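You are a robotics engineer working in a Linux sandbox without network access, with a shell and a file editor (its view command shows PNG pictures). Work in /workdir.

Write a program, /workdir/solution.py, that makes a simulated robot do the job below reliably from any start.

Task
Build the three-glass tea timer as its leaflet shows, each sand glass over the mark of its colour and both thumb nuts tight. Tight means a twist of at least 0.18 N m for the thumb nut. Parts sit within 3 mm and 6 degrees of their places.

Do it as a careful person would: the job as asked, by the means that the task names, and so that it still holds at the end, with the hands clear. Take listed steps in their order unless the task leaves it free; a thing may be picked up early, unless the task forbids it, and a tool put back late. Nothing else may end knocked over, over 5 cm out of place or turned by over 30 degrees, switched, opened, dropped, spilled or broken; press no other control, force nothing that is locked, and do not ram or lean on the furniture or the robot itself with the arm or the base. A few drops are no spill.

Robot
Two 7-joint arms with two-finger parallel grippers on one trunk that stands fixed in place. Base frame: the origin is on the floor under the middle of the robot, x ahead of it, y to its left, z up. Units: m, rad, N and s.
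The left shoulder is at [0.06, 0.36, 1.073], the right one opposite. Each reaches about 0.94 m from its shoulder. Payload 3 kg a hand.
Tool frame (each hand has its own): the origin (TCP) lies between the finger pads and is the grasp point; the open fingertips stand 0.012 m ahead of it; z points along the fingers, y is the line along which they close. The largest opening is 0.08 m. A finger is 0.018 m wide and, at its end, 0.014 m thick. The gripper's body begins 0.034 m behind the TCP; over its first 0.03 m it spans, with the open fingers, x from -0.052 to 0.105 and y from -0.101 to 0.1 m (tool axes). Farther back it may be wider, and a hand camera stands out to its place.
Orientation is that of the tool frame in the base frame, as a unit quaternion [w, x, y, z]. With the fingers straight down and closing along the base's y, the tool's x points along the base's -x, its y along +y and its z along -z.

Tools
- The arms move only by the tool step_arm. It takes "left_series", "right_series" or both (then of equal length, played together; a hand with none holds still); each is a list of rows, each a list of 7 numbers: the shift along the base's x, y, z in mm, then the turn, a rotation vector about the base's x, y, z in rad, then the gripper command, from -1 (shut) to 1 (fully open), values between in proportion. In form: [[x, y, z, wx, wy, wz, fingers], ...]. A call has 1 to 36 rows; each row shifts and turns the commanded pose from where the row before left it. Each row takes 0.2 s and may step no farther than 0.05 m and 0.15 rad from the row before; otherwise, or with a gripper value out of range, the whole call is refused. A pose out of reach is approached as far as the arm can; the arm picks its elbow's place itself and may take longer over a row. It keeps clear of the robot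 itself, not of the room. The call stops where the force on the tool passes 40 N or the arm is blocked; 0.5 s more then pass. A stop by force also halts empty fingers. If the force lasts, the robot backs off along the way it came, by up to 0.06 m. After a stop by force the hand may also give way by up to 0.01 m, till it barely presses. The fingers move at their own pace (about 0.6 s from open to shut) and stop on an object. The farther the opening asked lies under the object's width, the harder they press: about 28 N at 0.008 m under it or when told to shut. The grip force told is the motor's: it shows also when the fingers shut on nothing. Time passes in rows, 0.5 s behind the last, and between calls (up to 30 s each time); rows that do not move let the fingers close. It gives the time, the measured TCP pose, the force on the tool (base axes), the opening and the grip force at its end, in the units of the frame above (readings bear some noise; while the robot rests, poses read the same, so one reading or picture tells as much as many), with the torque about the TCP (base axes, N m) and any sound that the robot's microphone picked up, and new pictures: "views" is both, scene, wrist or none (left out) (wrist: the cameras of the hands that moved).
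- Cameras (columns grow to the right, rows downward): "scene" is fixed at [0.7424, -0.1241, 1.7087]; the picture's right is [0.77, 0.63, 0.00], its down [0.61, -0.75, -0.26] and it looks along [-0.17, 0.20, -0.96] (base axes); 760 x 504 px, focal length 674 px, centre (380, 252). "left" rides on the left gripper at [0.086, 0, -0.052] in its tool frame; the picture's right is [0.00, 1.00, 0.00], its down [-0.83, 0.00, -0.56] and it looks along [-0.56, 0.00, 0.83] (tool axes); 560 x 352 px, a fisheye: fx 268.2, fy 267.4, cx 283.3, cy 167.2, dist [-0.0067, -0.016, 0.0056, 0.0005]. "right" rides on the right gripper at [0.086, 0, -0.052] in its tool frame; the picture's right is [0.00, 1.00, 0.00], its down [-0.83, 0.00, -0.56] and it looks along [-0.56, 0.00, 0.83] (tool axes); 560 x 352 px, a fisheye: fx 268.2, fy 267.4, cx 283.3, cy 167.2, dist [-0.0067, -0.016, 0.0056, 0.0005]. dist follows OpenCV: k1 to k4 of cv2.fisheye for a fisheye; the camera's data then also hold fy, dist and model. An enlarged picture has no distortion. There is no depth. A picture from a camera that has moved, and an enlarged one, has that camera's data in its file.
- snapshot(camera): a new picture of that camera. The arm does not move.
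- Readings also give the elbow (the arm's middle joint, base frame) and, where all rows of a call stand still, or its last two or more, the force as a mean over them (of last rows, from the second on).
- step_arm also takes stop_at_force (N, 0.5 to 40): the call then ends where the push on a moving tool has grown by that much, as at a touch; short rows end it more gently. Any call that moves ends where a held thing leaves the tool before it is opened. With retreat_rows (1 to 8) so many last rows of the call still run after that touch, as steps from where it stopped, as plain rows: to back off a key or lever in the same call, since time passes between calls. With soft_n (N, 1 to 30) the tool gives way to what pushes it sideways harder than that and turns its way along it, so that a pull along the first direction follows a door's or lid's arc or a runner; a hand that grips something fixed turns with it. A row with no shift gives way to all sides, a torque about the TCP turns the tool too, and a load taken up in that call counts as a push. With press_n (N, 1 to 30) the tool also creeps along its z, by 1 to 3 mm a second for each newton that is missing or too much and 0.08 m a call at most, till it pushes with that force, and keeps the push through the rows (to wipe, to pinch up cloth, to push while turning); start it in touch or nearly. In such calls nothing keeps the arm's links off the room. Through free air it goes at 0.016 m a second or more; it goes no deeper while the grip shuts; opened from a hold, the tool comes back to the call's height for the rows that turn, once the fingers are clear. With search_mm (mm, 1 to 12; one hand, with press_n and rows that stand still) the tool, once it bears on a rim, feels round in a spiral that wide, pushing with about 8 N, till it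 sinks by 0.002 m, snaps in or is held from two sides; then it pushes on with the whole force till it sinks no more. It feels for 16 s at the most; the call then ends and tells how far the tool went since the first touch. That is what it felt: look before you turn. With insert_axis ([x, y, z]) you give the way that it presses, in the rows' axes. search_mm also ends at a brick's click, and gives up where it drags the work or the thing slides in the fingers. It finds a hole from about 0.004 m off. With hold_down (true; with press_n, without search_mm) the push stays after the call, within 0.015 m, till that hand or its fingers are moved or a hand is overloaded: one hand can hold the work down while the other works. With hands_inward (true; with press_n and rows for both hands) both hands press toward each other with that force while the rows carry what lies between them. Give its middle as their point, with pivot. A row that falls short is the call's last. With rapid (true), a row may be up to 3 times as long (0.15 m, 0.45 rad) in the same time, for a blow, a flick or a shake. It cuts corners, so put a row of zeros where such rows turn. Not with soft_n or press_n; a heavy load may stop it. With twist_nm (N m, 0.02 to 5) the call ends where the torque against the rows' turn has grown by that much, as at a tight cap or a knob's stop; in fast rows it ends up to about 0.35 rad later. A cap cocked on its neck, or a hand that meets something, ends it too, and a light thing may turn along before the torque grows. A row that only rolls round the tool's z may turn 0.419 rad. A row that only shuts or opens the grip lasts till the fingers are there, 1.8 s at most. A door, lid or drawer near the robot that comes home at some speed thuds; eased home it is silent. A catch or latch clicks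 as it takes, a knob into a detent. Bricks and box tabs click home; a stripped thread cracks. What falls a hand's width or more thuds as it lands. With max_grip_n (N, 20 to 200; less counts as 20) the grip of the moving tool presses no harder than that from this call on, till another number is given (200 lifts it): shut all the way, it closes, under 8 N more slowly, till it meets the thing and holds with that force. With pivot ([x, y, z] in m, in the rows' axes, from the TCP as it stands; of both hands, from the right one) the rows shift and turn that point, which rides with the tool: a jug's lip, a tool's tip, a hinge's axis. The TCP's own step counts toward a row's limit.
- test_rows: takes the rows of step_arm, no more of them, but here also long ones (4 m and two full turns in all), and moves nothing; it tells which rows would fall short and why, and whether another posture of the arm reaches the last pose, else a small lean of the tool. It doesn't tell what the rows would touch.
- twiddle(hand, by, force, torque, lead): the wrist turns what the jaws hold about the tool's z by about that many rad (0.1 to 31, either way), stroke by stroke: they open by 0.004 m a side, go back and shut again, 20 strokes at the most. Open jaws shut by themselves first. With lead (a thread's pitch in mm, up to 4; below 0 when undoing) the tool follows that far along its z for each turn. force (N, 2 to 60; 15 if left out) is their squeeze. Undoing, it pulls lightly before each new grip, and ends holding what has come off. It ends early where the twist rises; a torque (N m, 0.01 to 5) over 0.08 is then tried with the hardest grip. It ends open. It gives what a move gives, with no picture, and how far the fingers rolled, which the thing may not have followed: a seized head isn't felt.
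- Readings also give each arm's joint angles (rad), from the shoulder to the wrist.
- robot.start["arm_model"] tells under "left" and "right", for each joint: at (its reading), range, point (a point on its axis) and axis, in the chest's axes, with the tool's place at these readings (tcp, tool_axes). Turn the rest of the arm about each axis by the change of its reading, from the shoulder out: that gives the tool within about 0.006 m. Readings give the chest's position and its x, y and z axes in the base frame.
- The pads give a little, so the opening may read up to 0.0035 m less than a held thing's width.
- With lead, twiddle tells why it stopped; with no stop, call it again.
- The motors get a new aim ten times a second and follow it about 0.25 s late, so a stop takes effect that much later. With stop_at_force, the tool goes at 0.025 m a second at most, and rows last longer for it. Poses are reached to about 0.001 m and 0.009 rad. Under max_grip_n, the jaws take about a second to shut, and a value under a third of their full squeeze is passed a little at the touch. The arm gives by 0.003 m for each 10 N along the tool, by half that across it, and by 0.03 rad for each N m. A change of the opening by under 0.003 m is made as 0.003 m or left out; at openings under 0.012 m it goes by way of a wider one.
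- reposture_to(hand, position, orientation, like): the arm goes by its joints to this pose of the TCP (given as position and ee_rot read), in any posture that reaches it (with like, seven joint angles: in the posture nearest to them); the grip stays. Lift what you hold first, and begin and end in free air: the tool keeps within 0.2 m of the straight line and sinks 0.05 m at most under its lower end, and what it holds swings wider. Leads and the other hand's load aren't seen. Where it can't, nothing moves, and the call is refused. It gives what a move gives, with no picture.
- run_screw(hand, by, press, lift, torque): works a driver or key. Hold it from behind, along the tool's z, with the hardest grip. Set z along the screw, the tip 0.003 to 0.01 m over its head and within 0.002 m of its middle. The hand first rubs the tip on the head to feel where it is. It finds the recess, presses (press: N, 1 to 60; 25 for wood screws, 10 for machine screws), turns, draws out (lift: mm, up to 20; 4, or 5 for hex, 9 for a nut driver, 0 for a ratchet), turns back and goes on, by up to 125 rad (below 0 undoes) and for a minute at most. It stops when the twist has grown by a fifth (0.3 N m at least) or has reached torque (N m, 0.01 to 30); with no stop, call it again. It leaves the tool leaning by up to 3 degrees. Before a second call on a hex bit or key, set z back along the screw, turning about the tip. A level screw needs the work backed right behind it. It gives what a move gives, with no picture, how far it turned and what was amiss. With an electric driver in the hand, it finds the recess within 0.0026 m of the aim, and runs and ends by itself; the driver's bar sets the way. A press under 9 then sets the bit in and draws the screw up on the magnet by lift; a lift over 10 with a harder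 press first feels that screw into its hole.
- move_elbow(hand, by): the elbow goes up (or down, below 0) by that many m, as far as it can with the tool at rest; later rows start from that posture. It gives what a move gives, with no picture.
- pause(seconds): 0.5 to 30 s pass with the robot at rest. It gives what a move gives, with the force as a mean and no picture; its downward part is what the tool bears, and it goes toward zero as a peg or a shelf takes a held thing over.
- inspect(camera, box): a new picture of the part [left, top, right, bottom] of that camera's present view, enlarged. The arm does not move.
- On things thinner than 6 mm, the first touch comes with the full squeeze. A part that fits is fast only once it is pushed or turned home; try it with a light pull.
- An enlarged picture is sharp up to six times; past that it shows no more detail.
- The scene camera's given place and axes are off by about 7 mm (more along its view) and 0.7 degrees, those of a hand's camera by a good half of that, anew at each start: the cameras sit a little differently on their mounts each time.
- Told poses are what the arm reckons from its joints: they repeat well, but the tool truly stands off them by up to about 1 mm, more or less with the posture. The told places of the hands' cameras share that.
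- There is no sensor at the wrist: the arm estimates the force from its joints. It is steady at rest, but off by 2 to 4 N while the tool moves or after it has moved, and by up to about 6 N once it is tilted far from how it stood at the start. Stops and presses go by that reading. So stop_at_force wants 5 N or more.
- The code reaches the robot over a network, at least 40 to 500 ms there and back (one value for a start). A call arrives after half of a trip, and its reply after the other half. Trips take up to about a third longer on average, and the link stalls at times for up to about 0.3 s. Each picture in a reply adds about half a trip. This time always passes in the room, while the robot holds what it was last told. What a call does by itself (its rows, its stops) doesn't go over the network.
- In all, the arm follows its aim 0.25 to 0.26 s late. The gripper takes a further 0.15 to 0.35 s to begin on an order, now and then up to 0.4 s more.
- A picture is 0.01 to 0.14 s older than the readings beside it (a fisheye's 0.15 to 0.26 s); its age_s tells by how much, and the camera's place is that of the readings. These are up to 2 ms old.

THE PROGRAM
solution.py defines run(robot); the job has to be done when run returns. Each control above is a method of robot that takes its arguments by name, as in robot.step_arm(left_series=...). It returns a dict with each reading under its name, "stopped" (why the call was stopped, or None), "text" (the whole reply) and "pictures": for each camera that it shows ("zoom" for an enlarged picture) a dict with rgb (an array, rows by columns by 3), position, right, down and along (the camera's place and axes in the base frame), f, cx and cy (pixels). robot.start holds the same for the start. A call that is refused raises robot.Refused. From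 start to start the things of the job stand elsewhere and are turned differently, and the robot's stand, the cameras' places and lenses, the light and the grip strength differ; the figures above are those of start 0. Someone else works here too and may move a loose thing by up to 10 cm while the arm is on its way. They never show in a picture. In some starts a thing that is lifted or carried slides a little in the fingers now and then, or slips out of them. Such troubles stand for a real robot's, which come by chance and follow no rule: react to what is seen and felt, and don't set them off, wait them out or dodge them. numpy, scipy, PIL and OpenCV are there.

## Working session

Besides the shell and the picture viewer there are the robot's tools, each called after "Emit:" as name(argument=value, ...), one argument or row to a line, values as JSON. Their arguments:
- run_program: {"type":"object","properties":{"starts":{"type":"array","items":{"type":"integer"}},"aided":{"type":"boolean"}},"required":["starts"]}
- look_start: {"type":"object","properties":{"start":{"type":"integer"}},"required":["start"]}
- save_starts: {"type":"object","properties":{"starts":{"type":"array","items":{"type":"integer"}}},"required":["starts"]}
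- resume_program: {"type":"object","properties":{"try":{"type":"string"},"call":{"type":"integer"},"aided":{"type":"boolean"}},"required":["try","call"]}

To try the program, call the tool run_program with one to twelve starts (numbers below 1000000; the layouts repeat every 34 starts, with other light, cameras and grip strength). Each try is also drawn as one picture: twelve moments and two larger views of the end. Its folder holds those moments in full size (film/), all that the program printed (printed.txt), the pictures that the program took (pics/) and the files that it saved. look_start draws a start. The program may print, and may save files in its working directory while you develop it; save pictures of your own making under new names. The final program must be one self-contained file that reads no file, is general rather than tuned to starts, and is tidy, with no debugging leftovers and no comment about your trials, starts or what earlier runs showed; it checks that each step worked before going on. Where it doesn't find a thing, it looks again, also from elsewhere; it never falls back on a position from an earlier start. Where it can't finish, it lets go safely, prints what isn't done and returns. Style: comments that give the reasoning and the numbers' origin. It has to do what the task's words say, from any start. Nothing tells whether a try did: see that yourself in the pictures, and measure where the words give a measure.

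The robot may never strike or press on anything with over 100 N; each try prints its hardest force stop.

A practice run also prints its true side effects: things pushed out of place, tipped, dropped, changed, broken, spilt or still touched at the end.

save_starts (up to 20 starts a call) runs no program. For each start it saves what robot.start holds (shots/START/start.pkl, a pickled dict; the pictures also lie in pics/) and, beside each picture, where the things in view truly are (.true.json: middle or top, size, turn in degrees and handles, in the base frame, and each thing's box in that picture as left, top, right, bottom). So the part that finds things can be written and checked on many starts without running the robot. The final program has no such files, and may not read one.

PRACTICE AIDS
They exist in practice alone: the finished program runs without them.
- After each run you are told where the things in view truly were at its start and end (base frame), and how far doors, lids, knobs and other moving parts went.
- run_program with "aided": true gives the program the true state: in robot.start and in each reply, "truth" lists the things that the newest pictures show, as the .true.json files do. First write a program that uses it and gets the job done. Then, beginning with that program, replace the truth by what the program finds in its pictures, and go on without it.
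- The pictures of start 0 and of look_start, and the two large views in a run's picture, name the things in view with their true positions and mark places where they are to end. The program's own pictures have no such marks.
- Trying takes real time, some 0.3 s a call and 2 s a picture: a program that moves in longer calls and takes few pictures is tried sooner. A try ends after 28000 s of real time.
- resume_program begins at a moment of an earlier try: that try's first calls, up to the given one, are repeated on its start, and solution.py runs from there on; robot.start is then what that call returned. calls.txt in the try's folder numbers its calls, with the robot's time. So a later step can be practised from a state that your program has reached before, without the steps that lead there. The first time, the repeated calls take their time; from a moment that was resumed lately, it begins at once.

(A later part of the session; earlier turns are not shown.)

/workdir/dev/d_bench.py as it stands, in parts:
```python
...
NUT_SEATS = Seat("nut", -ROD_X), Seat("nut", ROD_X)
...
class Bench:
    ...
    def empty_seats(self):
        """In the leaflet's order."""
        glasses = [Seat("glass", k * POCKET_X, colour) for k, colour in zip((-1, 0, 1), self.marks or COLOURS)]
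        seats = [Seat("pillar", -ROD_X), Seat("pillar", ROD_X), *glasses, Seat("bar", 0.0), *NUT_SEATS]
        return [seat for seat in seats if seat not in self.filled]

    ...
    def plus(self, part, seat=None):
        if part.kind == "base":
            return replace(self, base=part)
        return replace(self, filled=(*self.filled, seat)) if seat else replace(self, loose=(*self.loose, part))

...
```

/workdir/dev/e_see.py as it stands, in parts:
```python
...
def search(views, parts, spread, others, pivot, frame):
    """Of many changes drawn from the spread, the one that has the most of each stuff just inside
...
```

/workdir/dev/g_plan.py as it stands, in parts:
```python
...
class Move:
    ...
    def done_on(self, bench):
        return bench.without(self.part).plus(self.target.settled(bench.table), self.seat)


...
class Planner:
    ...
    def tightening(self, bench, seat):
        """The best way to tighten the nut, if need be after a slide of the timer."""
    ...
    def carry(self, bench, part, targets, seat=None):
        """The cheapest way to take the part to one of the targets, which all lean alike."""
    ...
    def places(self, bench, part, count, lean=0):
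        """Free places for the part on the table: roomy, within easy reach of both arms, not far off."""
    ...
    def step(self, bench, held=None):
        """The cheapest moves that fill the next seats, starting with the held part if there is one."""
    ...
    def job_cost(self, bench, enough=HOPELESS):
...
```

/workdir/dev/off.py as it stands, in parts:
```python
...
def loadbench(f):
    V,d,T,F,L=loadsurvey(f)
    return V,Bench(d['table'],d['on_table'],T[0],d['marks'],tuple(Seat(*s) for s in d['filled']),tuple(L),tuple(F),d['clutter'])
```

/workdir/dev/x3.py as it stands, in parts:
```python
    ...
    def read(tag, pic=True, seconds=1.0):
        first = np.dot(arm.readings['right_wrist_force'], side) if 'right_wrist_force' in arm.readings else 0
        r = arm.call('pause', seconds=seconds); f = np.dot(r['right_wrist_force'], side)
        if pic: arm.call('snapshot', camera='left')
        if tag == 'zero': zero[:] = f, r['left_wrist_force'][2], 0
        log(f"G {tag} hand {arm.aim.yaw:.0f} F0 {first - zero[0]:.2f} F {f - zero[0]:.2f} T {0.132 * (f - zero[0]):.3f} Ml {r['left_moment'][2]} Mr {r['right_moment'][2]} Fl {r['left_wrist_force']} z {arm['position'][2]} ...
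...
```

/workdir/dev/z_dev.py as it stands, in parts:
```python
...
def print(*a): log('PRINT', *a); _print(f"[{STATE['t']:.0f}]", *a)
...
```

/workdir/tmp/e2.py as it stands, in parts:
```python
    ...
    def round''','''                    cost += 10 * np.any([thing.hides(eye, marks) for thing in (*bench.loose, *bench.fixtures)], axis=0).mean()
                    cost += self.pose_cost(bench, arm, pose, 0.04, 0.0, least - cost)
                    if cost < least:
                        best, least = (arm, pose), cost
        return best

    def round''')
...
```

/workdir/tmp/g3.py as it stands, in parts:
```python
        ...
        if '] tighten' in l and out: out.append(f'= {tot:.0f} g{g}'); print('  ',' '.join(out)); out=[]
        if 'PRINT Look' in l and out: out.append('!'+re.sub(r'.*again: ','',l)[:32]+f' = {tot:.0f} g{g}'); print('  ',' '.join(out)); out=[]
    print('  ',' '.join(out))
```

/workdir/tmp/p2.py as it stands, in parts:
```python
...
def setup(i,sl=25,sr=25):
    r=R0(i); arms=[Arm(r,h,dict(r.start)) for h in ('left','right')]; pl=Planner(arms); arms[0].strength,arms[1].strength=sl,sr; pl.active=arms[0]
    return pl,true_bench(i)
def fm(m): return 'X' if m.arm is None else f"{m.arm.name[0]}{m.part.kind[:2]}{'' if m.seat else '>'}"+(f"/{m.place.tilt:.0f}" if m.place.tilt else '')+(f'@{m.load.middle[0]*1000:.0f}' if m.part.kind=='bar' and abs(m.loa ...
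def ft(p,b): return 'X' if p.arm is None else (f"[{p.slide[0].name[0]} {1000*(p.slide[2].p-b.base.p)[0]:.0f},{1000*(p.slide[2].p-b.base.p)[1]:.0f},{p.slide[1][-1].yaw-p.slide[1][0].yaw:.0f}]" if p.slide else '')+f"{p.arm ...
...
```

View /workdir/runs/034_start33/film.png

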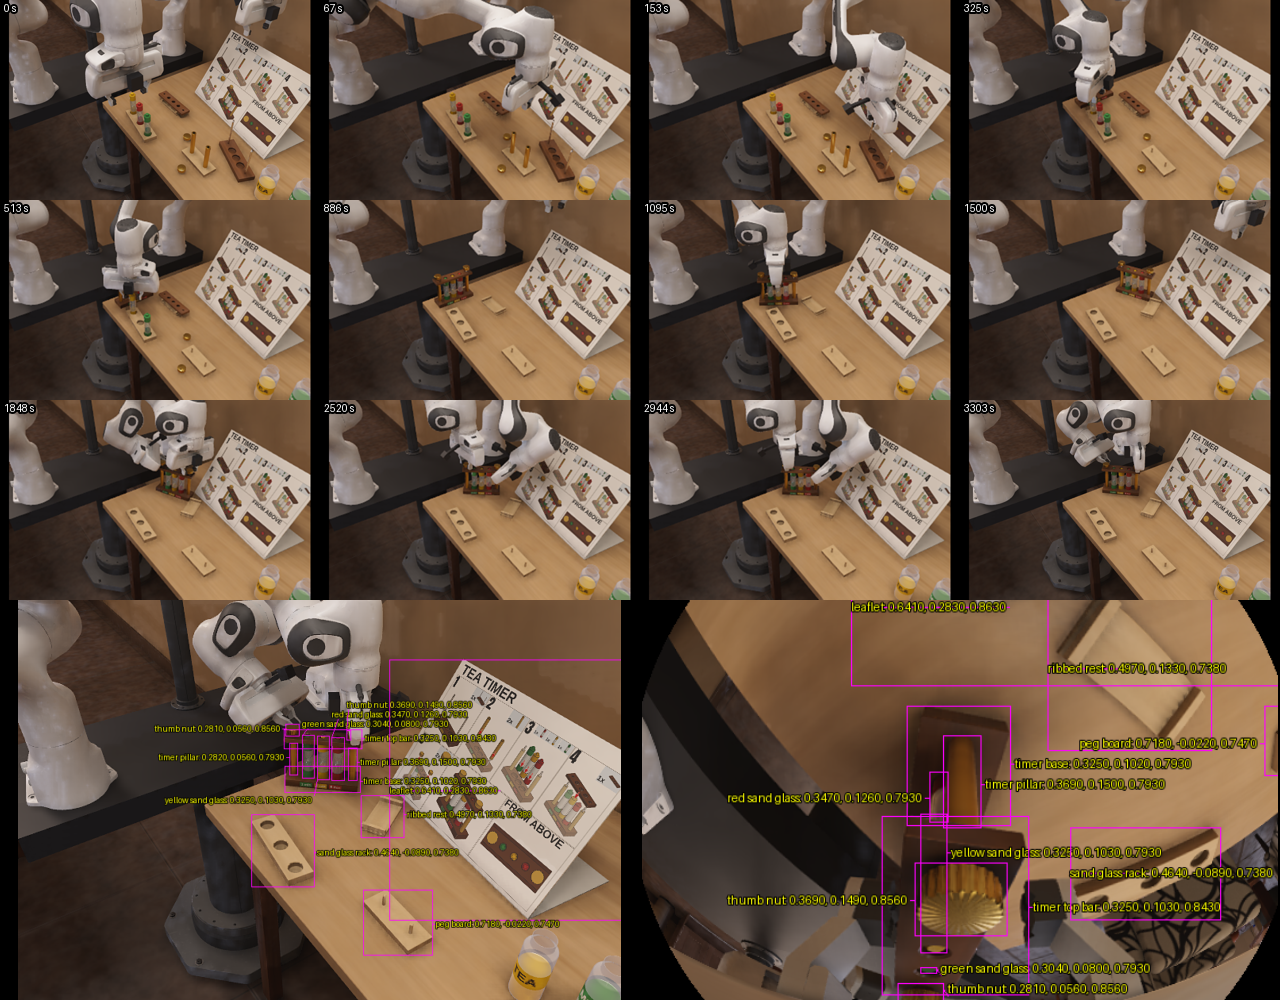

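```bash
cd /workdir; awk -F'[][ ]' '$2>=875 && $2<=1135' runs/034_start33/log.txt | grep -v "find " | cut -c1-230; ls runs/034_start33/film; python3 - <<'E'
import pickle,glob,numpy as np
for f in sorted(glob.glob('runs/034_start33/fit*.pkl')):
    d=pickle.load(open(f,'rb'))
    r=[(np.round(t['centre'],3).tolist(),t['yaw']) for t in d['truth'] or [] if t['name'] in('ribbed rest',)]
    b=[(np.round(t['centre'],3).tolist(),t['yaw']) for t in d['truth'] or [] if t['name'] in('timer base',)]
    if 38<int(f[-7:-4])<70: print(f[-10:],r,b)
E
```

```text
[875 #421]    fit47 see_timer base 0.76 d [ 1.4 -2.4  0.7] r [ 0.   0.  -1.1] err [-0.7  0.   0.7] -0.4
[875 #421]    fit48 see_seated nut 0.94 d [0.2 0.4 2.3] r [-0.3 -0.1  0. ] err [-1.2  0.6  1.1]
[875 #421] check_nut 0.0054 rel 98.0 nz 0.8610 byaw 88.0 
[875 #421] start_nut (True, [0.3041, -0.0872, 0.92], 270, 'rel 98.0 nz 0.8610 byaw 88.0') 
[875 #421] > tighten [Seat(kind='nut', x=-0.064, colour=''), Seat(kind='nut', x=0.064, colour='')]
[886 #423]    reposture left [0.5596, 0.2198, 1.1505] [0.122, -0.136, 0.141, 2.019, 0.021, 1.253, 0.255] [0.096, 0.344, 1.397]
[898 #428]    fit49 see_timer base 0.76 d [ 1.7  0.4 -1.4] r [ 0.   0.  -0.5] err [ 1.   0.5 -0.7] -0.8
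[904 #430] lower 0.0500 missing 0.0000 at [0.3068, -0.0255, 0.8431] F [1.8, -0.9, 0.0] 
[908 #434] settle miss [ 0.6 -0.2  0.7] [-0.1 -0.1 -0.4] 
[918 #440]    fit50 see_timer base 0.13 d [ 0.5 -1.8 -0.1] r [0.  0.  0.2] err [14.4 -9.4 -0.3] -0.7
[918 #440]    fit51 see_timer base 0.78 d [-12.6   7.8  -0.5] r [ 0.  0. -0.] err [ 1.4  0.3 -0.7] -0.8
[918 #440] PRINT Looking again: the timer did not slide along.
[918 #440] > take_stock 
[926 #443]    reposture right [0.56, -0.2188, 1.1506] [0.239, -0.131, 0.035, 2.016, 0.002, 1.257, 0.271] [0.098, -0.3481, 1.3971]
[945 #454]    reposture right [0.5601, -0.2196, 1.1502] [0.208, -0.131, 0.061, 2.014, 0.01, 1.258, 0.26] [0.099, -0.347, 1.397]
[966 #465] take_stock ([17.1, 19.9], []) cpu 5
[966 #465] > tighten [Seat(kind='nut', x=-0.064, colour=''), Seat(kind='nut', x=0.064, colour='')]
[977 #467]    reposture left [0.5607, 0.2198, 1.1501] [0.129, -0.133, 0.138, 2.016, 0.017, 1.251, 0.262] [0.098, 0.3439, 1.397]
[986 #469] lower 0.0500 missing 0.0000 at [0.4018, 0.022, 0.8523] F [-4.1, -1.8, -1.1] 
[995 #471]    text right hand out of reach, approached as far as the arm can: row 22 (row 22: the arm would meet the other arm; short by 0.024 m and 0.0 rad)
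[1004 #473]    reposture right [0.56, -0.2198, 1.1501] [0.178, -0.133, 0.091, 2.018, 0.014, 1.255, 0.264] [0.0981, -0.3459, 1.3971]
[1010 #474]    text right hand out of reach, approached as far as the arm can: row 22 (row 22: the arm would meet the other arm; short by 0.026 m and 0.0 rad)
[1016 #477]    reposture right [0.5605, -0.22, 1.1497] [0.213, -0.131, 0.058, 2.018, 0.01, 1.253, 0.265] [0.099, -0.3472, 1.397]
[1020 #479] PRINT Looking again: the right hand did not get where it should (out of reach).
[1020 #479] > take_stock 
[1028 #482]    reposture left [0.5606, 0.2204, 1.1498] [0.211, -0.131, 0.058, 2.016, 0.007, 1.257, 0.269] [0.0992, 0.347, 1.3969]
[1046 #493]    reposture left [0.5598, 0.2196, 1.1503] [0.127, -0.133, 0.138, 2.016, 0.019, 1.258, 0.255] [0.097, 0.3442, 1.397]
[1063 #504] take_stock ([17.1, 19.9], []) cpu 6
[1063 #504] > tighten [Seat(kind='nut', x=-0.064, colour=''), Seat(kind='nut', x=0.064, colour='')]
[1085 #507]    fit52 see_timer base 0.76 d [ 3.4  0.  -0.3] r [ 0.   0.  -0.4] err [ 1.2 -0.1 -1. ] -0.8
[1090 #509] lower 0.0500 missing 0.0000 at [0.3335, -0.0171, 0.8443] F [1.7, 0.5, 0.2] 
[1094 #513] settle miss [ 0.4  0.4 -0.7] [-0.1  0.1 -0.2] 
[1113 #520]    fit53 see_timer base 0.71 d [ 0.3  0.2 -0.6] r [0.  0.  0.1] err [ 1.9  0.4 -0.8] -0.8
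[1113 #520] slide_timer right goal [0.3708 0.1429 0.7293] -152 got [0.3739 0.1414 0.7292] -153 
[1118 #522]    reposture right [0.56, -0.2208, 1.1503] [0.192, -0.134, 0.075, 2.019, 0.014, 1.25, 0.26] [0.0971, -0.347, 1.3971]
[1127 #526]    reposture left [0.5601, 0.2197, 1.1502] [0.117, -0.133, 0.148, 2.016, 0.021, 1.257, 0.26] [0.097, 0.3431, 1.3969]
[1133 #528] lower 0.0500 missing 0.0000 at [0.4582, 0.1338, 0.8504] F [-4.2, -2.2, -0.4] 
00_0s.png
01_67s.png
02_153s.png
03_325s.png
04_513s.png
05_886s.png
06_1095s.png
07_1500s.png
08_1848s.png
09_2520s.png
10_2944s.png
11_3303s.png
fit039.pkl [([0.442, 0.082, 0.738], 0.0)] [([0.307, -0.024, 0.793], 90.0)]
fit040.pkl [([0.442, 0.082, 0.738], 0.0)] [([0.305, -0.022, 0.796], 90.0)]
fit041.pkl [([0.442, 0.082, 0.738], 0.0)] [([0.305, -0.023, 0.793], 89.0)]
fit042.pkl [([0.442, 0.082, 0.738], 0.0)] [([0.305, -0.023, 0.793], 89.0)]
fit043.pkl [([0.442, 0.082, 0.738], 0.0)] [([0.305, -0.023, 0.793], 89.0)]
fit044.pkl [([0.442, 0.082, 0.738], 0.0)] [([0.305, -0.023, 0.793], 89.0)]
fit045.pkl [([0.442, 0.082, 0.738], 0.0)] [([0.305, -0.023, 0.793], 89.0)]
fit046.pkl [([0.442, 0.082, 0.738], 0.0)] [([0.308, -0.028, 0.796], 88.0)]
fit047.pkl [([0.442, 0.082, 0.738], 0.0)] [([0.307, -0.025, 0.793], 88.0)]
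fit048.pkl [([0.442, 0.082, 0.738], 0.0)] [([0.307, -0.025, 0.793], 88.0)]
fit049.pkl [([0.442, 0.082, 0.738], 0.0)] [([0.307, -0.025, 0.793], 88.0)]
fit050.pkl [([0.442, 0.082, 0.738], 0.0)] [([0.333, -0.017, 0.793], 58.0)]
fit051.pkl [([0.442, 0.082, 0.738], 0.0)] [([0.333, -0.017, 0.793], 58.0)]
fit052.pkl [([0.442, 0.082, 0.738], 0.0)] [([0.333, -0.017, 0.793], 58.0)]
fit053.pkl [([0.496, 0.132, 0.738], -61.0)] [([0.372, 0.141, 0.793], 28.0)]
fit054.pkl [([0.496, 0.132, 0.738], -61.0)] [([0.371, 0.141, 0.793], 27.0)]
fit055.pkl [([0.496, 0.132, 0.738], -61.0)] [([0.371, 0.141, 0.793], 27.0)]
fit056.pkl [([0.496, 0.132, 0.738], -61.0)] [([0.371, 0.141, 0.793], 27.0)]
fit057.pkl [([0.497, 0.133, 0.738], -61.0)] [([0.369, 0.142, 0.793], 27.0)]
fit058.pkl [([0.497, 0.133, 0.738], -61.0)] [([0.369, 0.142, 0.793], 27.0)]
fit059.pkl [([0.497, 0.133, 0.738], -61.0)] [([0.37, 0.143, 0.793], 27.0)]
fit060.pkl [([0.497, 0.133, 0.738], -61.0)] [([0.368, 0.142, 0.793], 26.0)]
fit061.pkl [([0.497, 0.133, 0.738], -61.0)] [([0.369, 0.143, 0.793], 26.0)]
fit062.pkl [([0.497, 0.133, 0.738], -61.0)] [([0.369, 0.143, 0.793], 25.0)]
fit063.pkl [([0.497, 0.133, 0.738], -61.0)] [([0.367, 0.143, 0.793], 26.0)]
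fit064.pkl [([0.497, 0.133, 0.738], -61.0)] [([0.368, 0.144, 0.793], 26.0)]
fit065.pkl [([0.497, 0.133, 0.738], -61.0)] [([0.368, 0.144, 0.793], 25.0)]
fit066.pkl [([0.497, 0.133, 0.738], -61.0)] [([0.368, 0.144, 0.793], 26.0)]
fit067.pkl [([0.497, 0.133, 0.738], -61.0)] [([0.368, 0.144, 0.793], 26.0)]
fit068.pkl [([0.497, 0.133, 0.738], -61.0)] [([0.368, 0.144, 0.793], 26.0)]
fit069.pkl [([0.497, 0.133, 0.738], -61.0)] [([0.368, 0.144, 0.793], 27.0)]
```

```bash
cd /workdir; cat dev/off.py; cat tmp/p2.py; cat tmp/sim.py | head -120
```

```text
"""offline helpers"""
import pickle, glob, json, sys, os, numpy as np, cv2
sys.path.insert(0,'/workdir')
from mont import mont
np.set_printoptions(suppress=True,precision=4,linewidth=220)
MODS=[m for m in ['a_head','b_arm','c_parts','d_bench','e_see','f_find','g_plan','h_job'] if os.path.exists(f'/workdir/dev/{m}.py')]
for _m in MODS: exec(compile(open(f'/workdir/dev/{_m}.py').read(),_m,'exec'))
class FakeArm:
    def __init__(s,name): s.name=name; s.camera_error=np.zeros(6); s.table_colour=None; s.w=0.08
    def __getitem__(s,k): return s.w
def draw(view,parts,scale=1,others=(),gamma=0.7,col=(0,255,0)):
    im=(np.clip(view.rgb[:,:,::-1]/255,0,1)**gamma*255).astype(np.uint8).copy()
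    im=cv2.resize(im,None,fx=scale,fy=scale,interpolation=cv2.INTER_CUBIC)
    for p in parts:
        for o in outlines(view,p,[q for q in list(parts)+list(others) if q is not p]):
            for u in view.pixels(o.points): cv2.circle(im,tuple(np.round(((u+.5)*scale-.5)*16).astype(int)),12,col,-1,cv2.LINE_AA,4)
    return im
def table_colour(pics):
    px=np.vstack([p['rgb'][::3,::3].reshape(-1,3) for p in pics]).astype(float)+6
    l=np.log(px); a=l[:,0]-l[:,1]; b=l[:,1]-l[:,2]
    ok=(b>0.15)&(a>0.1)&(px.sum(1)>np.median(px.sum(1)))
    return np.median(px[ok],axis=0)-6
def load11(s):
    d=pickle.load(open(f'/workdir/runs/011_start{s}/data.pkl','rb'))
    arms={h:FakeArm(h) for h in ('left','right')}; V={}
    for h,a in arms.items(): a.table_colour=table_colour([v['pic'] for v in d['views'] if v['hand']==h and v['tag']=='survey'])
    for v in d['views']:
        a=arms[v['hand']]; a.w=v['st'][v['hand']+'_width']; V.setdefault((v['tag'],v['hand']),[]).append(View(a,v['pic']))
    return d['truth'],arms,V
def calib_truth(arm,views,base,lock=(0.01,0.01,0,0,0,0.1)):
    spread=np.r_[lock,[0.005]*3,[0.008]*3]
    for reach in (0.01,0.008,0.006,0.004,0.003,0.002,0.001,0.001,0.001):
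        edges,rates=[],[]
        for view in views:
            for o in outlines(view,base):
                edges.append(Edges.of(o,reach)); rates.append(np.c_[edges[-1].rates(base.p,np.eye(3)),-edges[-1].rates(view.eye,view.told_axes.T)])
        step=robust_step(rates,edges,np.r_[np.zeros(6),arm.camera_error],spread,reach)
        [base]=moved([base],step[:6],base.p,np.eye(3)); arm.camera_error=arm.camera_error+step[6:]
    return base,sharpness(edges)
def plane_pic(view,origin,ex,ey,rx,ry,step,gamma=0.7):
    X,Y=np.meshgrid(np.arange(rx[0],rx[1]+1e-9,step),np.arange(ry[0],ry[1]+1e-9,step))
    P=origin+X[...,None]*ex+Y[...,None]*ey
    return sample(view.rgb,view.pixels(P)),X,Y
S15=[34,37,41,46,52,56,57,62,66,67]
def truth_parts(T):
    K={'timer base':('base',''),'timer pillar':('pillar',''),'timer top bar':('bar',''),'thumb nut':('nut',''),'red sand glass':('glass','red'),'green sand glass':('glass','green'),'yellow sand glass':('glass','yellow')}
    out=[]
    for t in T:
        if t['name'] in K:
            k,c=K[t['name']]; p=Part(k,np.array([*t['centre'][:2],0.73+HOLDER_LIFT.get(k,0)]),turn_z(t['yaw']),c)
            if not any(q.name==p.name and flat_distance(q.p,p.p)<0.01 for q in out): out.append(p)
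    return out
def load15(s,cal=True):
    d=pickle.load(open(f'/workdir/runs/015_start{s}/data.pkl','rb'))
    arms={h:FakeArm(h) for h in ('left','right')}; V={}
    for h,a in arms.items(): a.table_colour=table_colour([v['pic'] for v in d['views'] if v['hand']==h and v['tag']=='survey'])
    for v in d['views']:
        a=arms[v['hand']]; a.w=v['st'][v['hand']+'_width']; V.setdefault((v['tag'],v['hand']),[]).append(View(a,v['pic']))
    f=f'/workdir/tmp/cal{s}.pkl'
    if cal and os.path.exists(f):
        for h,e in pickle.load(open(f,'rb')).items(): arms[h].camera_error=e
    return d['truth'],truth_parts(d['truth']),arms,V
def mkview(d):
    a=FakeArm(d['hand']); a.camera_error=d['err']; a.table_colour=d['col']; a.w=d['w']
    pic=dict(d['pic'])
    if pic['rgb'].ndim<3: pic['rgb']=cv2.imdecode(pic['rgb'],1)
    return View(a,pic)
def loadfit(f):
    d=pickle.load(open(f,'rb')); return mkview(d),d
def loadsurvey(f):
    d=pickle.load(open(f,'rb')); P=lambda L:[Part(*q) for q in L]
    return [mkview(v) for v in d['views']],d,P(d['timer']),P(d['fixtures']),P(d['loose'])
def loadbench(f):
    V,d,T,F,L=loadsurvey(f)
    return V,Bench(d['table'],d['on_table'],T[0],d['marks'],tuple(Seat(*s) for s in d['filled']),tuple(L),tuple(F),d['clutter'])
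exec(open('/workdir/dev/off.py').read())
sys.path.insert(0,'/workdir/dev'); from truthlib import merged
import time
class R0:
    def __init__(s,i): s.start=pickle.load(open(f'/workdir/shots/{i}/start.pkl','rb'))
def true_bench(i):
    T=merged(i); P=truth_parts(T); base=[p for p in P if p.kind=='base'][0]; loose=[p for p in P if p is not base]
    fx=list(holders_under(loose,0.73)); cl=[]
    on=np.zeros(GRID.shape[:2],np.uint8)
    for t in T:
        if t['name']=='leaflet':
            R=turn_z(t['yaw']); fx.append(Part('leaflet',np.array([*t['centre'][:2],0.73])-R[:,1]*0.193/2,R))
        if 'bottle' in t['name']: cl+=[ring(0.02,z)[::4]+[*t['centre'][:2],0] for z in np.linspace(.75,.855,5)]
    xs=[p.p[0] for p in P]; ys=[p.p[1] for p in P]
    if i in (12,26,28): on[(GRID[...,0]>0.52)&(GRID[...,0]<0.88)]=1
    else: on[(GRID[...,0]>min(xs)-0.03)&(GRID[...,1]>min(ys)-0.03)&(GRID[...,1]<0.4)]=1
    return Bench(0.73,on,base,loose=tuple(loose),fixtures=tuple(fx),clutter=np.vstack(cl) if cl else np.zeros((0,3)))
def setup(i,sl=25,sr=25):
    r=R0(i); arms=[Arm(r,h,dict(r.start)) for h in ('left','right')]; pl=Planner(arms); arms[0].strength,arms[1].strength=sl,sr; pl.active=arms[0]
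    return pl,true_bench(i)
def fm(m): return 'X' if m.arm is None else f"{m.arm.name[0]}{m.part.kind[:2]}{'' if m.seat else '>'}"+(f"/{m.place.tilt:.0f}" if m.place.tilt else '')+(f'@{m.load.middle[0]*1000:.0f}' if m.part.kind=='bar' and abs(m.load.middle[0])>0.015 else '')+(f":{m.cost:.1f}" if m.cost>0.7 else '')
def ft(p,b): return 'X' if p.arm is None else (f"[{p.slide[0].name[0]} {1000*(p.slide[2].p-b.base.p)[0]:.0f},{1000*(p.slide[2].p-b.base.p)[1]:.0f},{p.slide[1][-1].yaw-p.slide[1][0].yaw:.0f}]" if p.slide else '')+f"{p.arm.name[0]}:{p.cost:.1f}w{p.stroke}t{p.stop.tilt}"
if __name__=='__main__':
  for i in map(int,sys.argv[3:]) if len(sys.argv)>3 else range(34):
    pl,b=setup(i,*map(float,sys.argv[1:3])); t=time.time()
    m=pl.base_move(b); t1=time.time()-t; o=f'{i:2d} {t1:.0f}s '
    if m: o+=fm(m)+f'({m.target.p[0]:.2f},{m.target.p[1]:.2f},{m.target.yaw:.0f}) '; b=m.done_on(b)
    while b.empty_seats():
        m=pl.step(b)[0]; o+=fm(m)+' '
        if m.arm is None: break
        b=m.done_on(b); pl.active=m.arm
    todo=list(NUT_SEATS); t=time.time()
    while todo:
        p,seat=min(((pl.tightening(b,s),s) for s in todo),key=lambda x:x[0].cost); todo.remove(seat); o+='| '+ft(p,b)+' '
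        if p.slide: b=b.plus(p.slide[2])
    print(o,f'{time.time()-t:.0f}s',flush=True)
"""kinematic dry run: python3 tmp/sim.py layouts"""
exec(open('/workdir/tmp/p2.py').read().split("if __name__")[0])
import random
class Sim:
    class Refused(Exception): pass
    def __init__(s,i):
        s.start=pickle.load(open(f'/workdir/shots/{i}/start.pkl','rb')); s.M=s.start['arm_model']; s.chest=np.array(s.start['chest position'])
        s.q={h:np.array(s.start[h+'_joint angles'],float) for h in ('left','right')}; s.w={h:0.08 for h in s.q}; s.t=0; s.rec=[]; s.tag=''; s.n=0; s.rep=0
        s.aim={h:s.fk(h,s.q[h])[2:] for h in s.q}
    def fk(s,name,q):
        m=s.M[name]; P=np.array(m['point'],float); A=np.array(m['axis'],float); t=np.array(m['tcp'],float); T=np.array(m['tool_axes'],float).T
        for i in range(7):
            Rr=cv2.Rodrigues(A[i]*(q[i]-m['at'][i]))[0]
            P[i+1:]=P[i]+(P[i+1:]-P[i])@Rr.T; A[i+1:]=A[i+1:]@Rr.T; t=P[i]+Rr@(t-P[i]); T=Rr@T
        return P+s.chest,A,t+s.chest,T
    def ik(s,h,q,p,R,n=3):
        lo,hi=np.array(s.M[h]['range']).T
        for _ in range(n):
            P,A,t,T=s.fk(h,q); J=np.vstack([np.cross(A,t-P).T,A.T]); e=np.r_[p-t,cv2.Rodrigues(R@T.T)[0].ravel()]
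            dq=J.T@np.linalg.solve(J@J.T+1e-4*np.eye(6),e); at=(q+dq<lo)|(q+dq>hi)
            if at.any(): J[:,at]=0; dq=J.T@np.linalg.solve(J@J.T+1e-4*np.eye(6),e)
            q=np.clip(q+dq*min(1,0.3/(np.abs(dq).max()+1e-9)),lo,hi)
        return q
    def note(s,h):
        P=s.fk(h,s.q[h])[0]; sd=1 if h=='left' else -1
        s.rec.append((sd*P[3,1],h,s.tag,P[3].round(2),s.q[h].round(2),s.n,sd*P[5,1]))
    def reply(s):
        r=dict(stopped=None,text='',t=s.t); s.n+=1
        for h in s.q:
            P,A,t,T=s.fk(h,s.q[h]); p,R=s.aim[h]
            r.update({h+'_position':p.copy(),h+'_ee_rot':np.roll(Rotation.from_matrix(R).as_quat(),1),h+'_width':s.w[h],h+'_grip_force':25,h+'_wrist_force':np.zeros(3),h+'_joint angles':s.q[h].tolist(),h+'_elbow':P[3]})
        return r
    def step_arm(s,left_series=None,right_series=None,**k):
        h,rows=('left',left_series) if left_series else ('right',right_series)
        for row in rows:
            for _ in range(2):
                p,R=s.aim[h]; s.aim[h]=p+np.array(row[:3])/2000,Rotation.from_rotvec(np.array(row[3:6])/2).as_matrix()@R
                s.q[h]=s.ik(h,s.q[h],*s.aim[h],n=2)
            s.w[h]=0.04*(row[6]+1); s.t+=0.2; s.note(h)
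        s.t+=0.8; return s.reply()
    def pause(s,seconds): return s.reply()
    def move_elbow(s,**k): return s.reply()
    def reposture_to(s,hand,position,orientation,like):
        s.aim[hand]=np.array(position),Rotation.from_quat(np.roll(orientation,-1)).as_matrix(); q0=s.q[hand]; q1=s.ik(hand,np.array(like),*s.aim[hand],n=20); tag=s.tag; s.tag='reposture'
        for a in np.linspace(0,1,12): s.q[hand]=q0+a*(q1-q0); s.note(hand)
        s.t+=3; s.tag=tag; s.rep+=1; return s.reply()
def look(*a): return None
def fit(views,parts,*a,**k): return list(parts),(0.0 if sys._getframe(1).f_code.co_name=='start_nut' else 1.0)
def marks_seen(*a): return tuple(random.sample(COLOURS,3))
Arm.holds=lambda s,w: True
Job.see_seated=lambda s,arm,seat,height=None:(up(s.slack.get(seat,0)),1.0)
Job.press=lambda *a:None
_st=Job.stroke
def _stroke(s,plan,seat,yaw,angle,press=0): _st(s,plan,seat,yaw,angle,press); return 0.25
Job.stroke=_stroke
def tagged(name):
    f=getattr(Job,name)
    def g(s,*a,**k):
        r=s.arms[0].robot; old=r.tag; r.tag=old+'/'+name+(':'+a[0].part.kind if isinstance(a and a[0],Move) else '')
        try: return f(s,*a,**k)
        finally: r.tag=old
    setattr(Job,name,g)
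for n in ('pick','fit_in','put_down','tighten','read_marks','regroup','slide_timer','screw_home','start_nut','travel','park'): tagged(n)
def dry(i,shake=0):
    r=Sim(i); job=Job(r); random.seed(i); rng=np.random.default_rng(i+100*shake)
    for a in job.arms: a.strength=25
    job.bench=true_bench(i)
    if shake: job.arms[shake%2].strength=15
    for arm in job.arms:
        job.use(arm)
        for x,tilt,y in STATIONS: arm.fly(Pose(np.array((x,y[arm.name],SURVEY_Z)),0,tilt))
    base=job.bench.base
    for arm in job.arms[::-1]:
        job.use(arm); r.tag='calib'; outward=(base.p-arm.shoulder)*[1,1,0]; spot=base.p-unit(outward)*max(np.linalg.norm(outward)-0.73,0)
        arm.fly(Pose(spot+up(0.35),arm.own_yaw(spot)))
        for height,swing in ((0.29,80),(0.2,0),(0.2,-80),(0.2,-160)): arm.move(arm.within_reach(Pose(spot+up(height),arm.own_yaw(spot)+arm.side*swing)))
        r.tag=''
    try:
        while job.slack_nuts(): job.next_step()
    except Lost as e: print('   lost',e)
    job.finish=None
    for arm in sorted(job.arms,key=lambda arm:arm is not job.planner.active): job.park(arm)
    o=f'{i:2d} t {r.t:.0f} rep {r.rep}'
    for h in ('left','right'):
        m=max((x for x in r.rec if x[1]==h),key=lambda x:x[0]); o+=f' | {h[0]} {m[0]:.3f} {m[2]} {m[3]} q3 {m[4][2]} w {max(x[6] for x in r.rec if x[1]==h):.2f}' if m[0]>0.385 else f' | {h[0]} {m[0]:.3f}'
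    print(o,flush=True); return r
if __name__=='__main__':
    if os.environ.get('PATCH'): exec(open(os.environ['PATCH']).read())
    for i in map(int,sys.argv[1:]) if len(sys.argv)>1 else range(34): dry(i,int(os.environ.get('SHAKE',0)))
```

```bash
cd /workdir; grep -h "base_move" runs/02[2-9]_start*/log.txt runs/03*_start*/log.txt /dev/null | grep -v "none" | cut -c1-200 | head -5; for f in runs/02[2-9]_start* runs/03*_start*; do grep -H "\] base_move [lr]" $f/log.txt 2>/dev/null | cut -c1-210; done; echo; python3 - <<'E'
import glob,re
best={}
for f in sorted(glob.glob('/workdir/runs/*/survey1.pkl')):
    m=re.search(r'(\d+)_start(\d+)',f); best[int(m.group(2))%34]=m.group(0)
print(best, len(best))
E
cat > tmp/b33.py <<'E'
exec(open('/workdir/tmp/p2.py').read().split("if __name__")[0])
pl,_=setup(33,17,20); V,b=loadbench('/workdir/runs/034_start33/survey1.pkl')
t=time.time(); print('stay',pl.job_cost(b),time.time()-t)
c=b; o=''
while c.empty_seats():
    m=pl.step(c)[0]; o+=fm(m)+' '
    if m.arm is None: break
    c=m.done_on(c)
print(o)
for p in pl.places(b,b.base,10): print(p.p,p.yaw)
E
timeout 200 python3 tmp/b33.py
```

```text
[583 #338] base_move right base [0.6232 0.0182 0.7301] lean 0 -> (array([0.68  , 0.084 , 0.7303]), 0) tilt 0>0 yaw 3>30 cost 0.0 cpu 13
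[116 #59] base_move left base [0.78   0.1604 0.729 ] lean 0 -> (array([0.536, 0.072, 0.729]), 0) tilt 0>0 yaw -89>-90 cost 0.1 cpu 25
[112 #59] base_move left base [0.7662 0.0652 0.7295] lean 0 -> (array([0.728 , 0.06  , 0.7295]), 0) tilt 0>0 yaw -78>-150 cost 0.1 cpu 49
[84 #59] base_move left base [0.7806 0.166  0.7294] lean 0 -> (array([0.644 , 0.096 , 0.7294]), 0) tilt 0>0 yaw -91>0 cost 0.1 cpu 48
[115 #59] base_move left base [0.7781 0.1604 0.7287] lean 0 -> (array([0.536 , 0.072 , 0.7287]), 0) tilt 0>0 yaw -89>-90 cost 0.1 cpu 24
runs/022_start0/log.txt:[583 #338] base_move right base [0.6232 0.0182 0.7301] lean 0 -> (array([0.68  , 0.084 , 0.7303]), 0) tilt 0>0 yaw 3>30 cost 0.0 cpu 13
runs/022_start15/log.txt:[116 #59] base_move left base [0.78   0.1604 0.729 ] lean 0 -> (array([0.536, 0.072, 0.729]), 0) tilt 0>0 yaw -89>-90 cost 0.1 cpu 25
runs/022_start22/log.txt:[112 #59] base_move left base [0.7662 0.0652 0.7295] lean 0 -> (array([0.728 , 0.06  , 0.7295]), 0) tilt 0>0 yaw -78>-150 cost 0.1 cpu 49
runs/023_start1/log.txt:[84 #59] base_move left base [0.7806 0.166  0.7294] lean 0 -> (array([0.644 , 0.096 , 0.7294]), 0) tilt 0>0 yaw -91>0 cost 0.1 cpu 48
runs/023_start15/log.txt:[115 #59] base_move left base [0.7781 0.1604 0.7287] lean 0 -> (array([0.536 , 0.072 , 0.7287]), 0) tilt 0>0 yaw -89>-90 cost 0.1 cpu 24
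runs/023_start19/log.txt:[103 #59] base_move left base [0.6736 0.0893 0.729 ] lean 0 -> (array([ 0.62 , -0.024,  0.729]), 0) tilt 0>0 yaw -32>30 cost 0.0 cpu 37
runs/026_start1/log.txt:[86 #59] base_move left base [0.7802 0.1657 0.7297] lean 0 -> (array([0.644 , 0.096 , 0.7297]), 0) tilt 0>0 yaw -91>0 cost 0.1 cpu 28
runs/026_start11/log.txt:[98 #59] base_move left base [0.6409 0.0803 0.7302] lean 0 -> (array([0.572 , 0.06  , 0.7302]), 0) tilt 0>0 yaw -64>-0 cost 0.0 cpu 26
runs/026_start15/log.txt:[118 #59] base_move left base [0.7802 0.1597 0.7291] lean 0 -> (array([0.608 , 0.096 , 0.7291]), 0) tilt 0>0 yaw -89>0 cost 0.1 cpu 17
runs/026_start19/log.txt:[102 #59] base_move left base [0.6739 0.0893 0.729 ] lean 0 -> (array([ 0.62 , -0.024,  0.729]), 0) tilt 0>0 yaw -32>30 cost 0.0 cpu 26
runs/034_start1/log.txt:[87 #59] base_move left base [0.7773 0.1662 0.7297] lean 0 -> (array([0.644 , 0.096 , 0.7297]), 0) tilt 0>0 yaw -92>0 cost 0.1 cpu 29
runs/034_start15/log.txt:[117 #59] base_move left base [0.7788 0.1602 0.7288] lean 0 -> (array([0.608 , 0.096 , 0.7288]), 0) tilt 0>0 yaw -89>0 cost 0.1 cpu 17
runs/034_start19/log.txt:[104 #59] base_move left base [0.6738 0.0895 0.7288] lean 0 -> (array([ 0.62  , -0.024 ,  0.7288]), 0) tilt 0>0 yaw -32>30 cost 0.0 cpu 24
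runs/034_start33/log.txt:[103 #59] base_move left base [0.7854 0.08   0.7298] lean 0 -> (array([ 0.308 , -0.024 ,  0.7298]), 0) tilt 0>0 yaw 67>-0 cost 0.1 cpu 37

{0: '021_start34', 1: '034_start1', 27: '022_start27', 4: '034_start4', 10: '018_start10', 11: '026_start11', 13: '018_start13', 15: '034_start15', 3: '026_start3', 5: '018_start5', 6: '022_start6', 7: '018_start7', 2: '023_start70', 9: '026_start9', 18: '022_start18', 22: '022_start22', 25: '022_start25', 31: '034_start31', 17: '023_start17', 19: '034_start19', 20: '034_start20', 21: '023_start21', 23: '023_start23', 24: '026_start24', 29: '026_start29', 30: '026_start30', 32: '034_start32', 14: '034_start14', 28: '034_start28', 33: '034_start33'} 30
stay 1003.5429347356298 3.4911627769470215
lpi lpi/-28:1.2 lgl lgl lgl/-12:0.8 lba lnu X 
[0.332  0.24   0.7298] 90.0
[0.356  0.228  0.7298] 119.99999999999999
[0.632  0.096  0.7298] 150.0
[0.476  0.     0.7298] 0.0
[0.32   0.3    0.7298] 90.0
[0.416  0.     0.7298] 0.0
[0.572  0.06   0.7298] 59.99999999999999
[0.308  0.192  0.7298] 90.0
[ 0.308  -0.024   0.7298] 90.0
[0.584  0.12   0.7298] 150.0
```

View /workdir/runs/034_start33/map1.png

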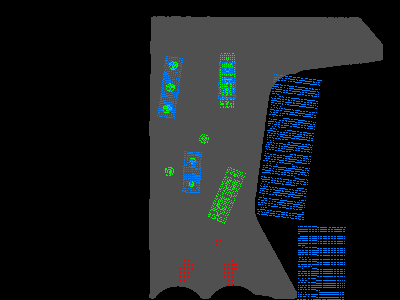

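```bash
cd /workdir; cat > tmp/b33.py <<'E'
exec(open('/workdir/tmp/p2.py').read().split("if __name__")[0])
pl,_=setup(33,17,20); V,b=loadbench('/workdir/runs/034_start33/survey1.pkl')
for k in map(int,sys.argv[1:]):
    p=pl.places(b,b.base,10)[k]
    m=pl.carry(b,b.base,[p]); o=f'{p.p} {p.yaw:.0f} '+fm(m)+' '
    if m.arm:
        c=m.done_on(b); tot=0
        while c.empty_seats():
            m=pl.step(c)[0]; o+=fm(m)+' '; tot+=m.cost
            if m.arm is None: break
            c=m.done_on(c)
        else:
            todo=list(NUT_SEATS); o+=f'= {tot:.1f} '
            while todo:
                p,seat=min(((pl.tightening(c,s),s) for s in todo),key=lambda x:x[0].cost); todo.remove(seat); o+='| '+ft(p,c)+' '
                if p.slide: c=c.plus(p.slide[2])
    print(o,flush=True)
E
timeout 250 python3 tmp/b33.py 2 6 3 > tmp/o1.txt & timeout 250 python3 tmp/b33.py 9 8 5 > tmp/o2.txt; wait; cat tmp/o1.txt tmp/o2.txt
```

```text
[0.632  0.096  0.7298] 150 lba> lpi rpi lgl lgl lgl lba rnu lnu = 2.2 | l:1.9w210t45 | [l -80,-40,-90]r:2.4w255t45 
[0.572  0.06   0.7298] 60 lba> lpi rpi lgl lgl lgl lba rnu>/20:3.9 rnu lnu = 6.1 | r:0.4w255t45 | [r 0,0,30]l:2.7w210t45 
[0.476  0.     0.7298] 0 lba> lpi rpi lgl lgl lgl rba/12@-66:3.3 lnu:1.5 rnu = 6.5 | l:1.5w270t-60 | [l 120,-40,-60]r:2.7w255t45 
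[0.584  0.12   0.7298] 150 lba> lpi rpi lgl lgl lgl lba rnu:0.8 rnu = 2.5 | l:1.9w180t45 | [l -40,-80,-60]r:2.3w270t45 
[ 0.308  -0.024   0.7298] 90 lba> lpi rpi lgl lgl lgl lba lnu rnu = 2.0 | r:0.9w165t45 | [r 40,0,-60]r:3.8w270t-60 
[0.416  0.     0.7298] 0 lba> lpi rpi lgl lgl lgl lba/-28@57:3.0 lnu rnu = 5.1 | l:1.4w270t-60 | r:2.8w105t-60 
```

```bash
cd /workdir; grep -H "meet the other" runs/02[2-9]_start*/log.txt runs/03*_start*/log.txt | cut -c1-170 | grep -v 034_start33; echo; for f in runs/026_start* runs/034_start*; do echo $f $(grep -E "PRINT Look" $f/log.txt | sed 's/.*again: //' | sort | uniq -c | tr '\n' ';'); done; echo; grep -H "slide_timer" runs/026_start*/log.txt runs/034_start*/log.txt | cut -c1-170; for f in runs/034_start*; do echo $f $(stat -c %y $f/log.txt | cut -c12-19) $(stat -c %y $f/map1.png | cut -c12-19); done
```

```text
runs/023_start1/log.txt:[1236 #703]    text right hand out of reach, approached as far as the arm can: row 33 (row 33: the arm would meet the other arm; short by 0.013 m 
runs/023_start1/log.txt:[1250 #706]    text right hand out of reach, approached as far as the arm can: row 33 (row 33: the arm would meet the other arm; short by 0.017 m 
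runs/023_start23/log.txt:[833 #506]    text right hand out of reach, approached as far as the arm can: row 31 (row 31: the arm would meet the other arm; short by 0.016 m 
runs/023_start23/log.txt:[834 #507]    text right hand out of reach, approached as far as the arm can: row 1 (row 1: the arm would meet the other arm; short by 0.033 m an
runs/023_start23/log.txt:[843 #509]    text right hand out of reach, approached as far as the arm can: row 31 (row 31: the arm would meet the other arm; short by 0.016 m 
runs/023_start23/log.txt:[846 #511]    text right hand out of reach, approached as far as the arm can: row 1 (row 1: the arm would meet the other arm; short by 0.04 m and
runs/023_start3/log.txt:[874 #565]    text right hand out of reach, approached as far as the arm can: row 5 (row 5: the arm would meet the other arm; short by 0.014 m and
runs/023_start3/log.txt:[876 #566]    text right hand out of reach, approached as far as the arm can: row 2 (row 2: the arm would meet the other arm; short by 0.007 m and
runs/023_start3/log.txt:[878 #569]    text right hand out of reach, approached as far as the arm can: row 2 (row 2: the arm would meet the other arm; short by 0.013 m and
runs/023_start3/log.txt:[880 #572]    text right hand out of reach, approached as far as the arm can: row 2 (row 2: the arm would meet the other arm; short by 0.012 m and
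runs/023_start3/log.txt:[1080 #679]    text right hand out of reach, approached as far as the arm can: row 31 (row 31: the arm would meet the other arm; short by 0.012 m 
runs/023_start3/log.txt:[1081 #680]    text right hand out of reach, approached as far as the arm can: row 1 (row 1: the arm would meet the other arm; short by 0.035 m an
runs/023_start3/log.txt:[1090 #682]    text right hand out of reach, approached as far as the arm can: row 31 (row 31: the arm would meet the other arm; short by 0.012 m 
runs/023_start3/log.txt:[1093 #684]    text right hand out of reach, approached as far as the arm can: row 1 (row 1: the arm would meet the other arm; short by 0.035 m an
runs/023_start3/log.txt:[1282 #801]    text right hand out of reach, approached as far as the arm can: row 1 (row 1: the arm would meet the other arm; short by 0.028 m an

runs/026_start1 1 the nut has not come down on the bar.; 1 the pillar is not in the fingers.; 1 the yellow glass is not in the fingers.;
runs/026_start11
runs/026_start15
runs/026_start19
runs/026_start20 1 the timer is not where it was.;
runs/026_start24
runs/026_start29
runs/026_start3 1 the pillar is not in the fingers.;
runs/026_start30
runs/026_start32
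runs/026_start4 1 the pillar is not in the fingers.;
runs/026_start9
runs/034_start1
runs/034_start14
runs/034_start15
runs/034_start19
runs/034_start20
runs/034_start28
runs/034_start31
runs/034_start32 1 the nut is not where it was.;
runs/034_start33 2 the fingers met something on their way down beside the bar.; 5 the right hand did not get where it should (out of reach).; 1 the timer did not slide along.; 1 the yellow glass is not in its seat.; 1 the yellow glass is not in the fingers.;
runs/034_start4

runs/026_start1/log.txt:[1038 #696] slide_timer right goal [0.6517 0.0587 0.7291] 82 got [0.6513 0.0593 0.7297] 82 
runs/026_start1/log.txt:[1376 #968] slide_timer right goal [0.6494 0.0666 0.7297] 108 got [0.6517 0.0699 0.7292] 109 
runs/026_start24/log.txt:[518 #306] slide_timer left goal [ 0.6542 -0.0201  0.7292] -67 got [ 0.6553 -0.0193  0.73  ] -67 
runs/026_start3/log.txt:[991 #700] slide_timer right goal [0.4714 0.1106 0.7302] 124 got [0.4711 0.1123 0.7293] 124 
runs/026_start30/log.txt:[1024 #553] slide_timer right goal [0.6153 0.0716 0.7301] 124 got [0.617  0.0695 0.7292] 125 
runs/026_start4/log.txt:[1632 #1061] slide_timer left goal [0.6188 0.0437 0.73  ] -99 got [0.6194 0.0443 0.7301] -99 
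runs/026_start9/log.txt:[558 #324] slide_timer right goal [0.6383 0.1094 0.7296] 48 got [0.6388 0.1106 0.7291] 48 
runs/026_start9/log.txt:[884 #550] slide_timer right goal [0.6351 0.1062 0.729 ] 102 got [0.6341 0.1075 0.7293] 101 
runs/034_start1/log.txt:[819 #518] slide_timer right goal [0.6515 0.0179 0.7297] 81 got [0.651  0.0181 0.7295] 82 
runs/034_start14/log.txt:[572 #335] slide_timer left goal [0.7302 0.098  0.7295] -93 got [0.7309 0.0967 0.7293] -93 
runs/034_start14/log.txt:[877 #542] slide_timer left goal [0.7277 0.0563 0.729 ] -96 got [0.7283 0.0575 0.7294] -96 
runs/034_start15/log.txt:[1857 #948] slide_timer right goal [0.6175 0.0908 0.7285] 107 got [0.6171 0.092  0.7281] 107 
runs/034_start28/log.txt:[991 #508] slide_timer left goal [0.7229 0.088  0.731 ] 85 got [0.7221 0.0867 0.7303] 85 
runs/034_start31/log.txt:[842 #549] slide_timer left goal [0.6055 0.0625 0.7297] -73 got [0.6057 0.0635 0.7298] -73 
runs/034_start33/log.txt:[1113 #520] slide_timer right goal [0.3708 0.1429 0.7293] -152 got [0.3739 0.1414 0.7292] -153 
runs/034_start33/log.txt:[2398 #1200] slide_timer left goal [0.3291 0.1033 0.7281] -125 got [0.3259 0.1034 0.7297] -126 
runs/034_start4/log.txt:[1067 #608] slide_timer left goal [0.6732 0.045  0.7297] -69 got [0.6732 0.0439 0.7295] -68 
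runs/034_start1 00:48:44 00:15:07
runs/034_start14 00:51:57 00:14:17
runs/034_start15 01:52:30 00:14:15
runs/034_start19 00:54:46 00:14:42
runs/034_start20 00:59:33 00:14:14
runs/034_start28 01:00:18 00:14:39
runs/034_start31 00:52:16 00:13:08
runs/034_start32 00:55:31 00:14:59
runs/034_start33 02:06:41 00:13:44
runs/034_start4 01:03:14 00:13:19
```

```bash
cd /workdir; awk -F'[][ ]' '$2>=520 && $2<=548' runs/034_start33/log.txt | cut -c1-220; echo; grep -E "^\[(9[0-9][0-9]|10[0-9][0-9]|11[0-9][0-9]) " runs/034_start15/log.txt | grep -E "stroke|screw_home" | cut -c1-170 | head -24; head -30 runs/034_start15/calls.txt | cut -c1-160
```

```text
[522 #243]    fit22 see_load yellow glass 0.76 d [ 0.5  1.  -0.8] r [ 0.6 -0.1  0. ] err [-1.1  0.4  0.6] tilt 1
[522 #243]    fit23 see_timer base 0.81 d [-2.2 -1.4  0.1] r [0.  0.  0.5] err [ 0.   0.1 -0.8] 0.3
[530 #245] lower 0.1190 missing 0.0000 at [0.3072, -0.0238, 0.8399] F [-1.5, -1.0, -1.5] 
[534 #249] settle miss [-0.6  0.   0.7] [-0.1 -0.4 -0.1] 
[536 #250]    stop left [0.3074, -0.0248, 0.8335] [-0.7, -1.0, -0.3] stopped in row 5 (left hand): the force on the tool changed by as much
[539 #252]    stop left [0.3074, -0.0247, 0.8336] [-1.3, -1.7, -1.2] stopped in row 2 (left hand): the force on the tool changed by as much
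[539 #252] lower 0.0090 missing 0.0016 at [0.3074, -0.0247, 0.8336] F [-1.3, -1.7, -1.2] 
[540 #253]    stop left [0.3074, -0.0247, 0.8336] [-0.9, -1.4, -0.1] stopped in row 1 (left hand): the force on the tool changed by as much
[542 #255]    stop left [0.3076, -0.0248, 0.8335] [-0.8, -0.6, -0.6] stopped in row 2 (left hand): the force on the tool changed by as much
[542 #255] lower 0.0040 missing 0.0039 at [0.3076, -0.0248, 0.8335] F [-0.8, -0.6, -0.6] 
[547 #259]    fit24 see_timer base 0.78 d [-0.2 -0.2  0.8] r [0.  0.  0.2] err [-0.2 -0.2 -0. ] 0.4
[547 #259]    fit25 see_seated yellow glass 0.55 d [ 0.4 -0.1 -6.4] r [-0.2 -0.5  0. ] err [-0.3 -0.1 -5.9]
[547 #259] PRINT Looking again: the yellow glass is not in its seat.
[547 #259] > take_stock 

[916 #446] stroke 30 P0 T 0.125 slack 0.0000 z 0.8638 rel 22.0 nz 0.8560 byaw 83.0 Fh [0.1, -1.7, 1.0] g 21.0 
[937 #457] stroke 30 P0 T 0.136 slack 0.0000 z 0.8637 rel 19.0 nz 0.8560 byaw 83.0 Fh [0.5, -1.0, 0.7] g 20.9 
[958 #468] stroke 30 P0 T 0.054 slack 0.0000 z 0.8629 rel 17.0 nz 0.8560 byaw 82.0 Fh [0.7, -0.8, 0.8] g 21.5 
[978 #479] stroke 30 P0 T 0.040 slack 0.0000 z 0.863 rel 15.0 nz 0.8560 byaw 82.0 Fh [0.7, -1.2, 1.0] g 20.9 
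[998 #490] stroke 30 P0 T 0.103 slack 0.0000 z 0.8636 rel 11.0 nz 0.8560 byaw 83.0 Fh [0.6, -0.8, 0.8] g 20.8 
[1019 #501] stroke 30 P0 T 0.038 slack 0.0000 z 0.8636 rel 8.0 nz 0.8560 byaw 82.0 Fh [-0.2, -1.2, 0.5] g 21.1 
[1039 #511] stroke 30 P0 T 0.102 slack 0.0000 z 0.8634 rel 5.0 nz 0.8560 byaw 82.0 Fh [0.2, -1.3, 0.3] g 20.7 
[1056 #519] stroke 30 P0 T 0.042 slack 0.0000 z 0.8628 rel 3.0 nz 0.8560 byaw 82.0 Fh [0.4, -1.9, 0.7] g 21.2 
[1076 #530] stroke 30 P0 T 0.078 slack 0.0000 z 0.8634 rel 1.0 nz 0.8560 byaw 82.0 Fh [0.4, -0.9, 0.3] g 20.6 
[1096 #541] stroke 30 P0 T 0.044 slack 0.0000 z 0.8627 rel -1.0 nz 0.8560 byaw 82.0 Fh [0.9, -1.4, 0.4] g 20.6 
[1117 #552] stroke 30 P0 T 0.042 slack 0.0000 z 0.8622 rel -3.0 nz 0.8560 byaw 82.0 Fh [1.2, -1.7, 1.5] g 20.8 
[1137 #563] stroke 30 P0 T 0.037 slack 0.0000 z 0.8624 rel -5.0 nz 0.8560 byaw 82.0 Fh [0.7, -1.7, 1.3] g 20.8 
[1158 #574] stroke 30 P0 T 0.048 slack 0.0000 z 0.8636 rel -6.0 nz 0.8560 byaw 81.0 Fh [1.0, -1.6, 1.0] g 21.2 
[1180 #586] stroke 30 P0 T 0.103 slack 0.0000 z 0.8628 rel -8.0 nz 0.8560 byaw 82.0 Fh [1.2, -1.9, 1.5] g 21.0 
1 2.0 s step_arm
2 4.2 s reposture_to
3 7.6 s step_arm
4 9.8 s step_arm
5 11.3 s pause
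6 11.8 s snapshot
7 14.4 s step_arm
8 16.0 s pause
9 16.5 s snapshot
10 18.9 s step_arm
11 20.4 s pause
12 20.9 s snapshot
13 22.7 s step_arm
14 24.7 s reposture_to
15 27.4 s step_arm
16 29.9 s step_arm
17 33.1 s step_arm
18 34.6 s pause
19 35.0 s snapshot
20 38.4 s step_arm
21 39.9 s pause
22 40.4 s snapshot
23 43.8 s step_arm
24 45.4 s pause
25 45.9 s snapshot
26 51.0 s step_arm
27 52.5 s pause
28 53.0 s inspect
29 56.4 s step_arm
30 57.9 s pause
```

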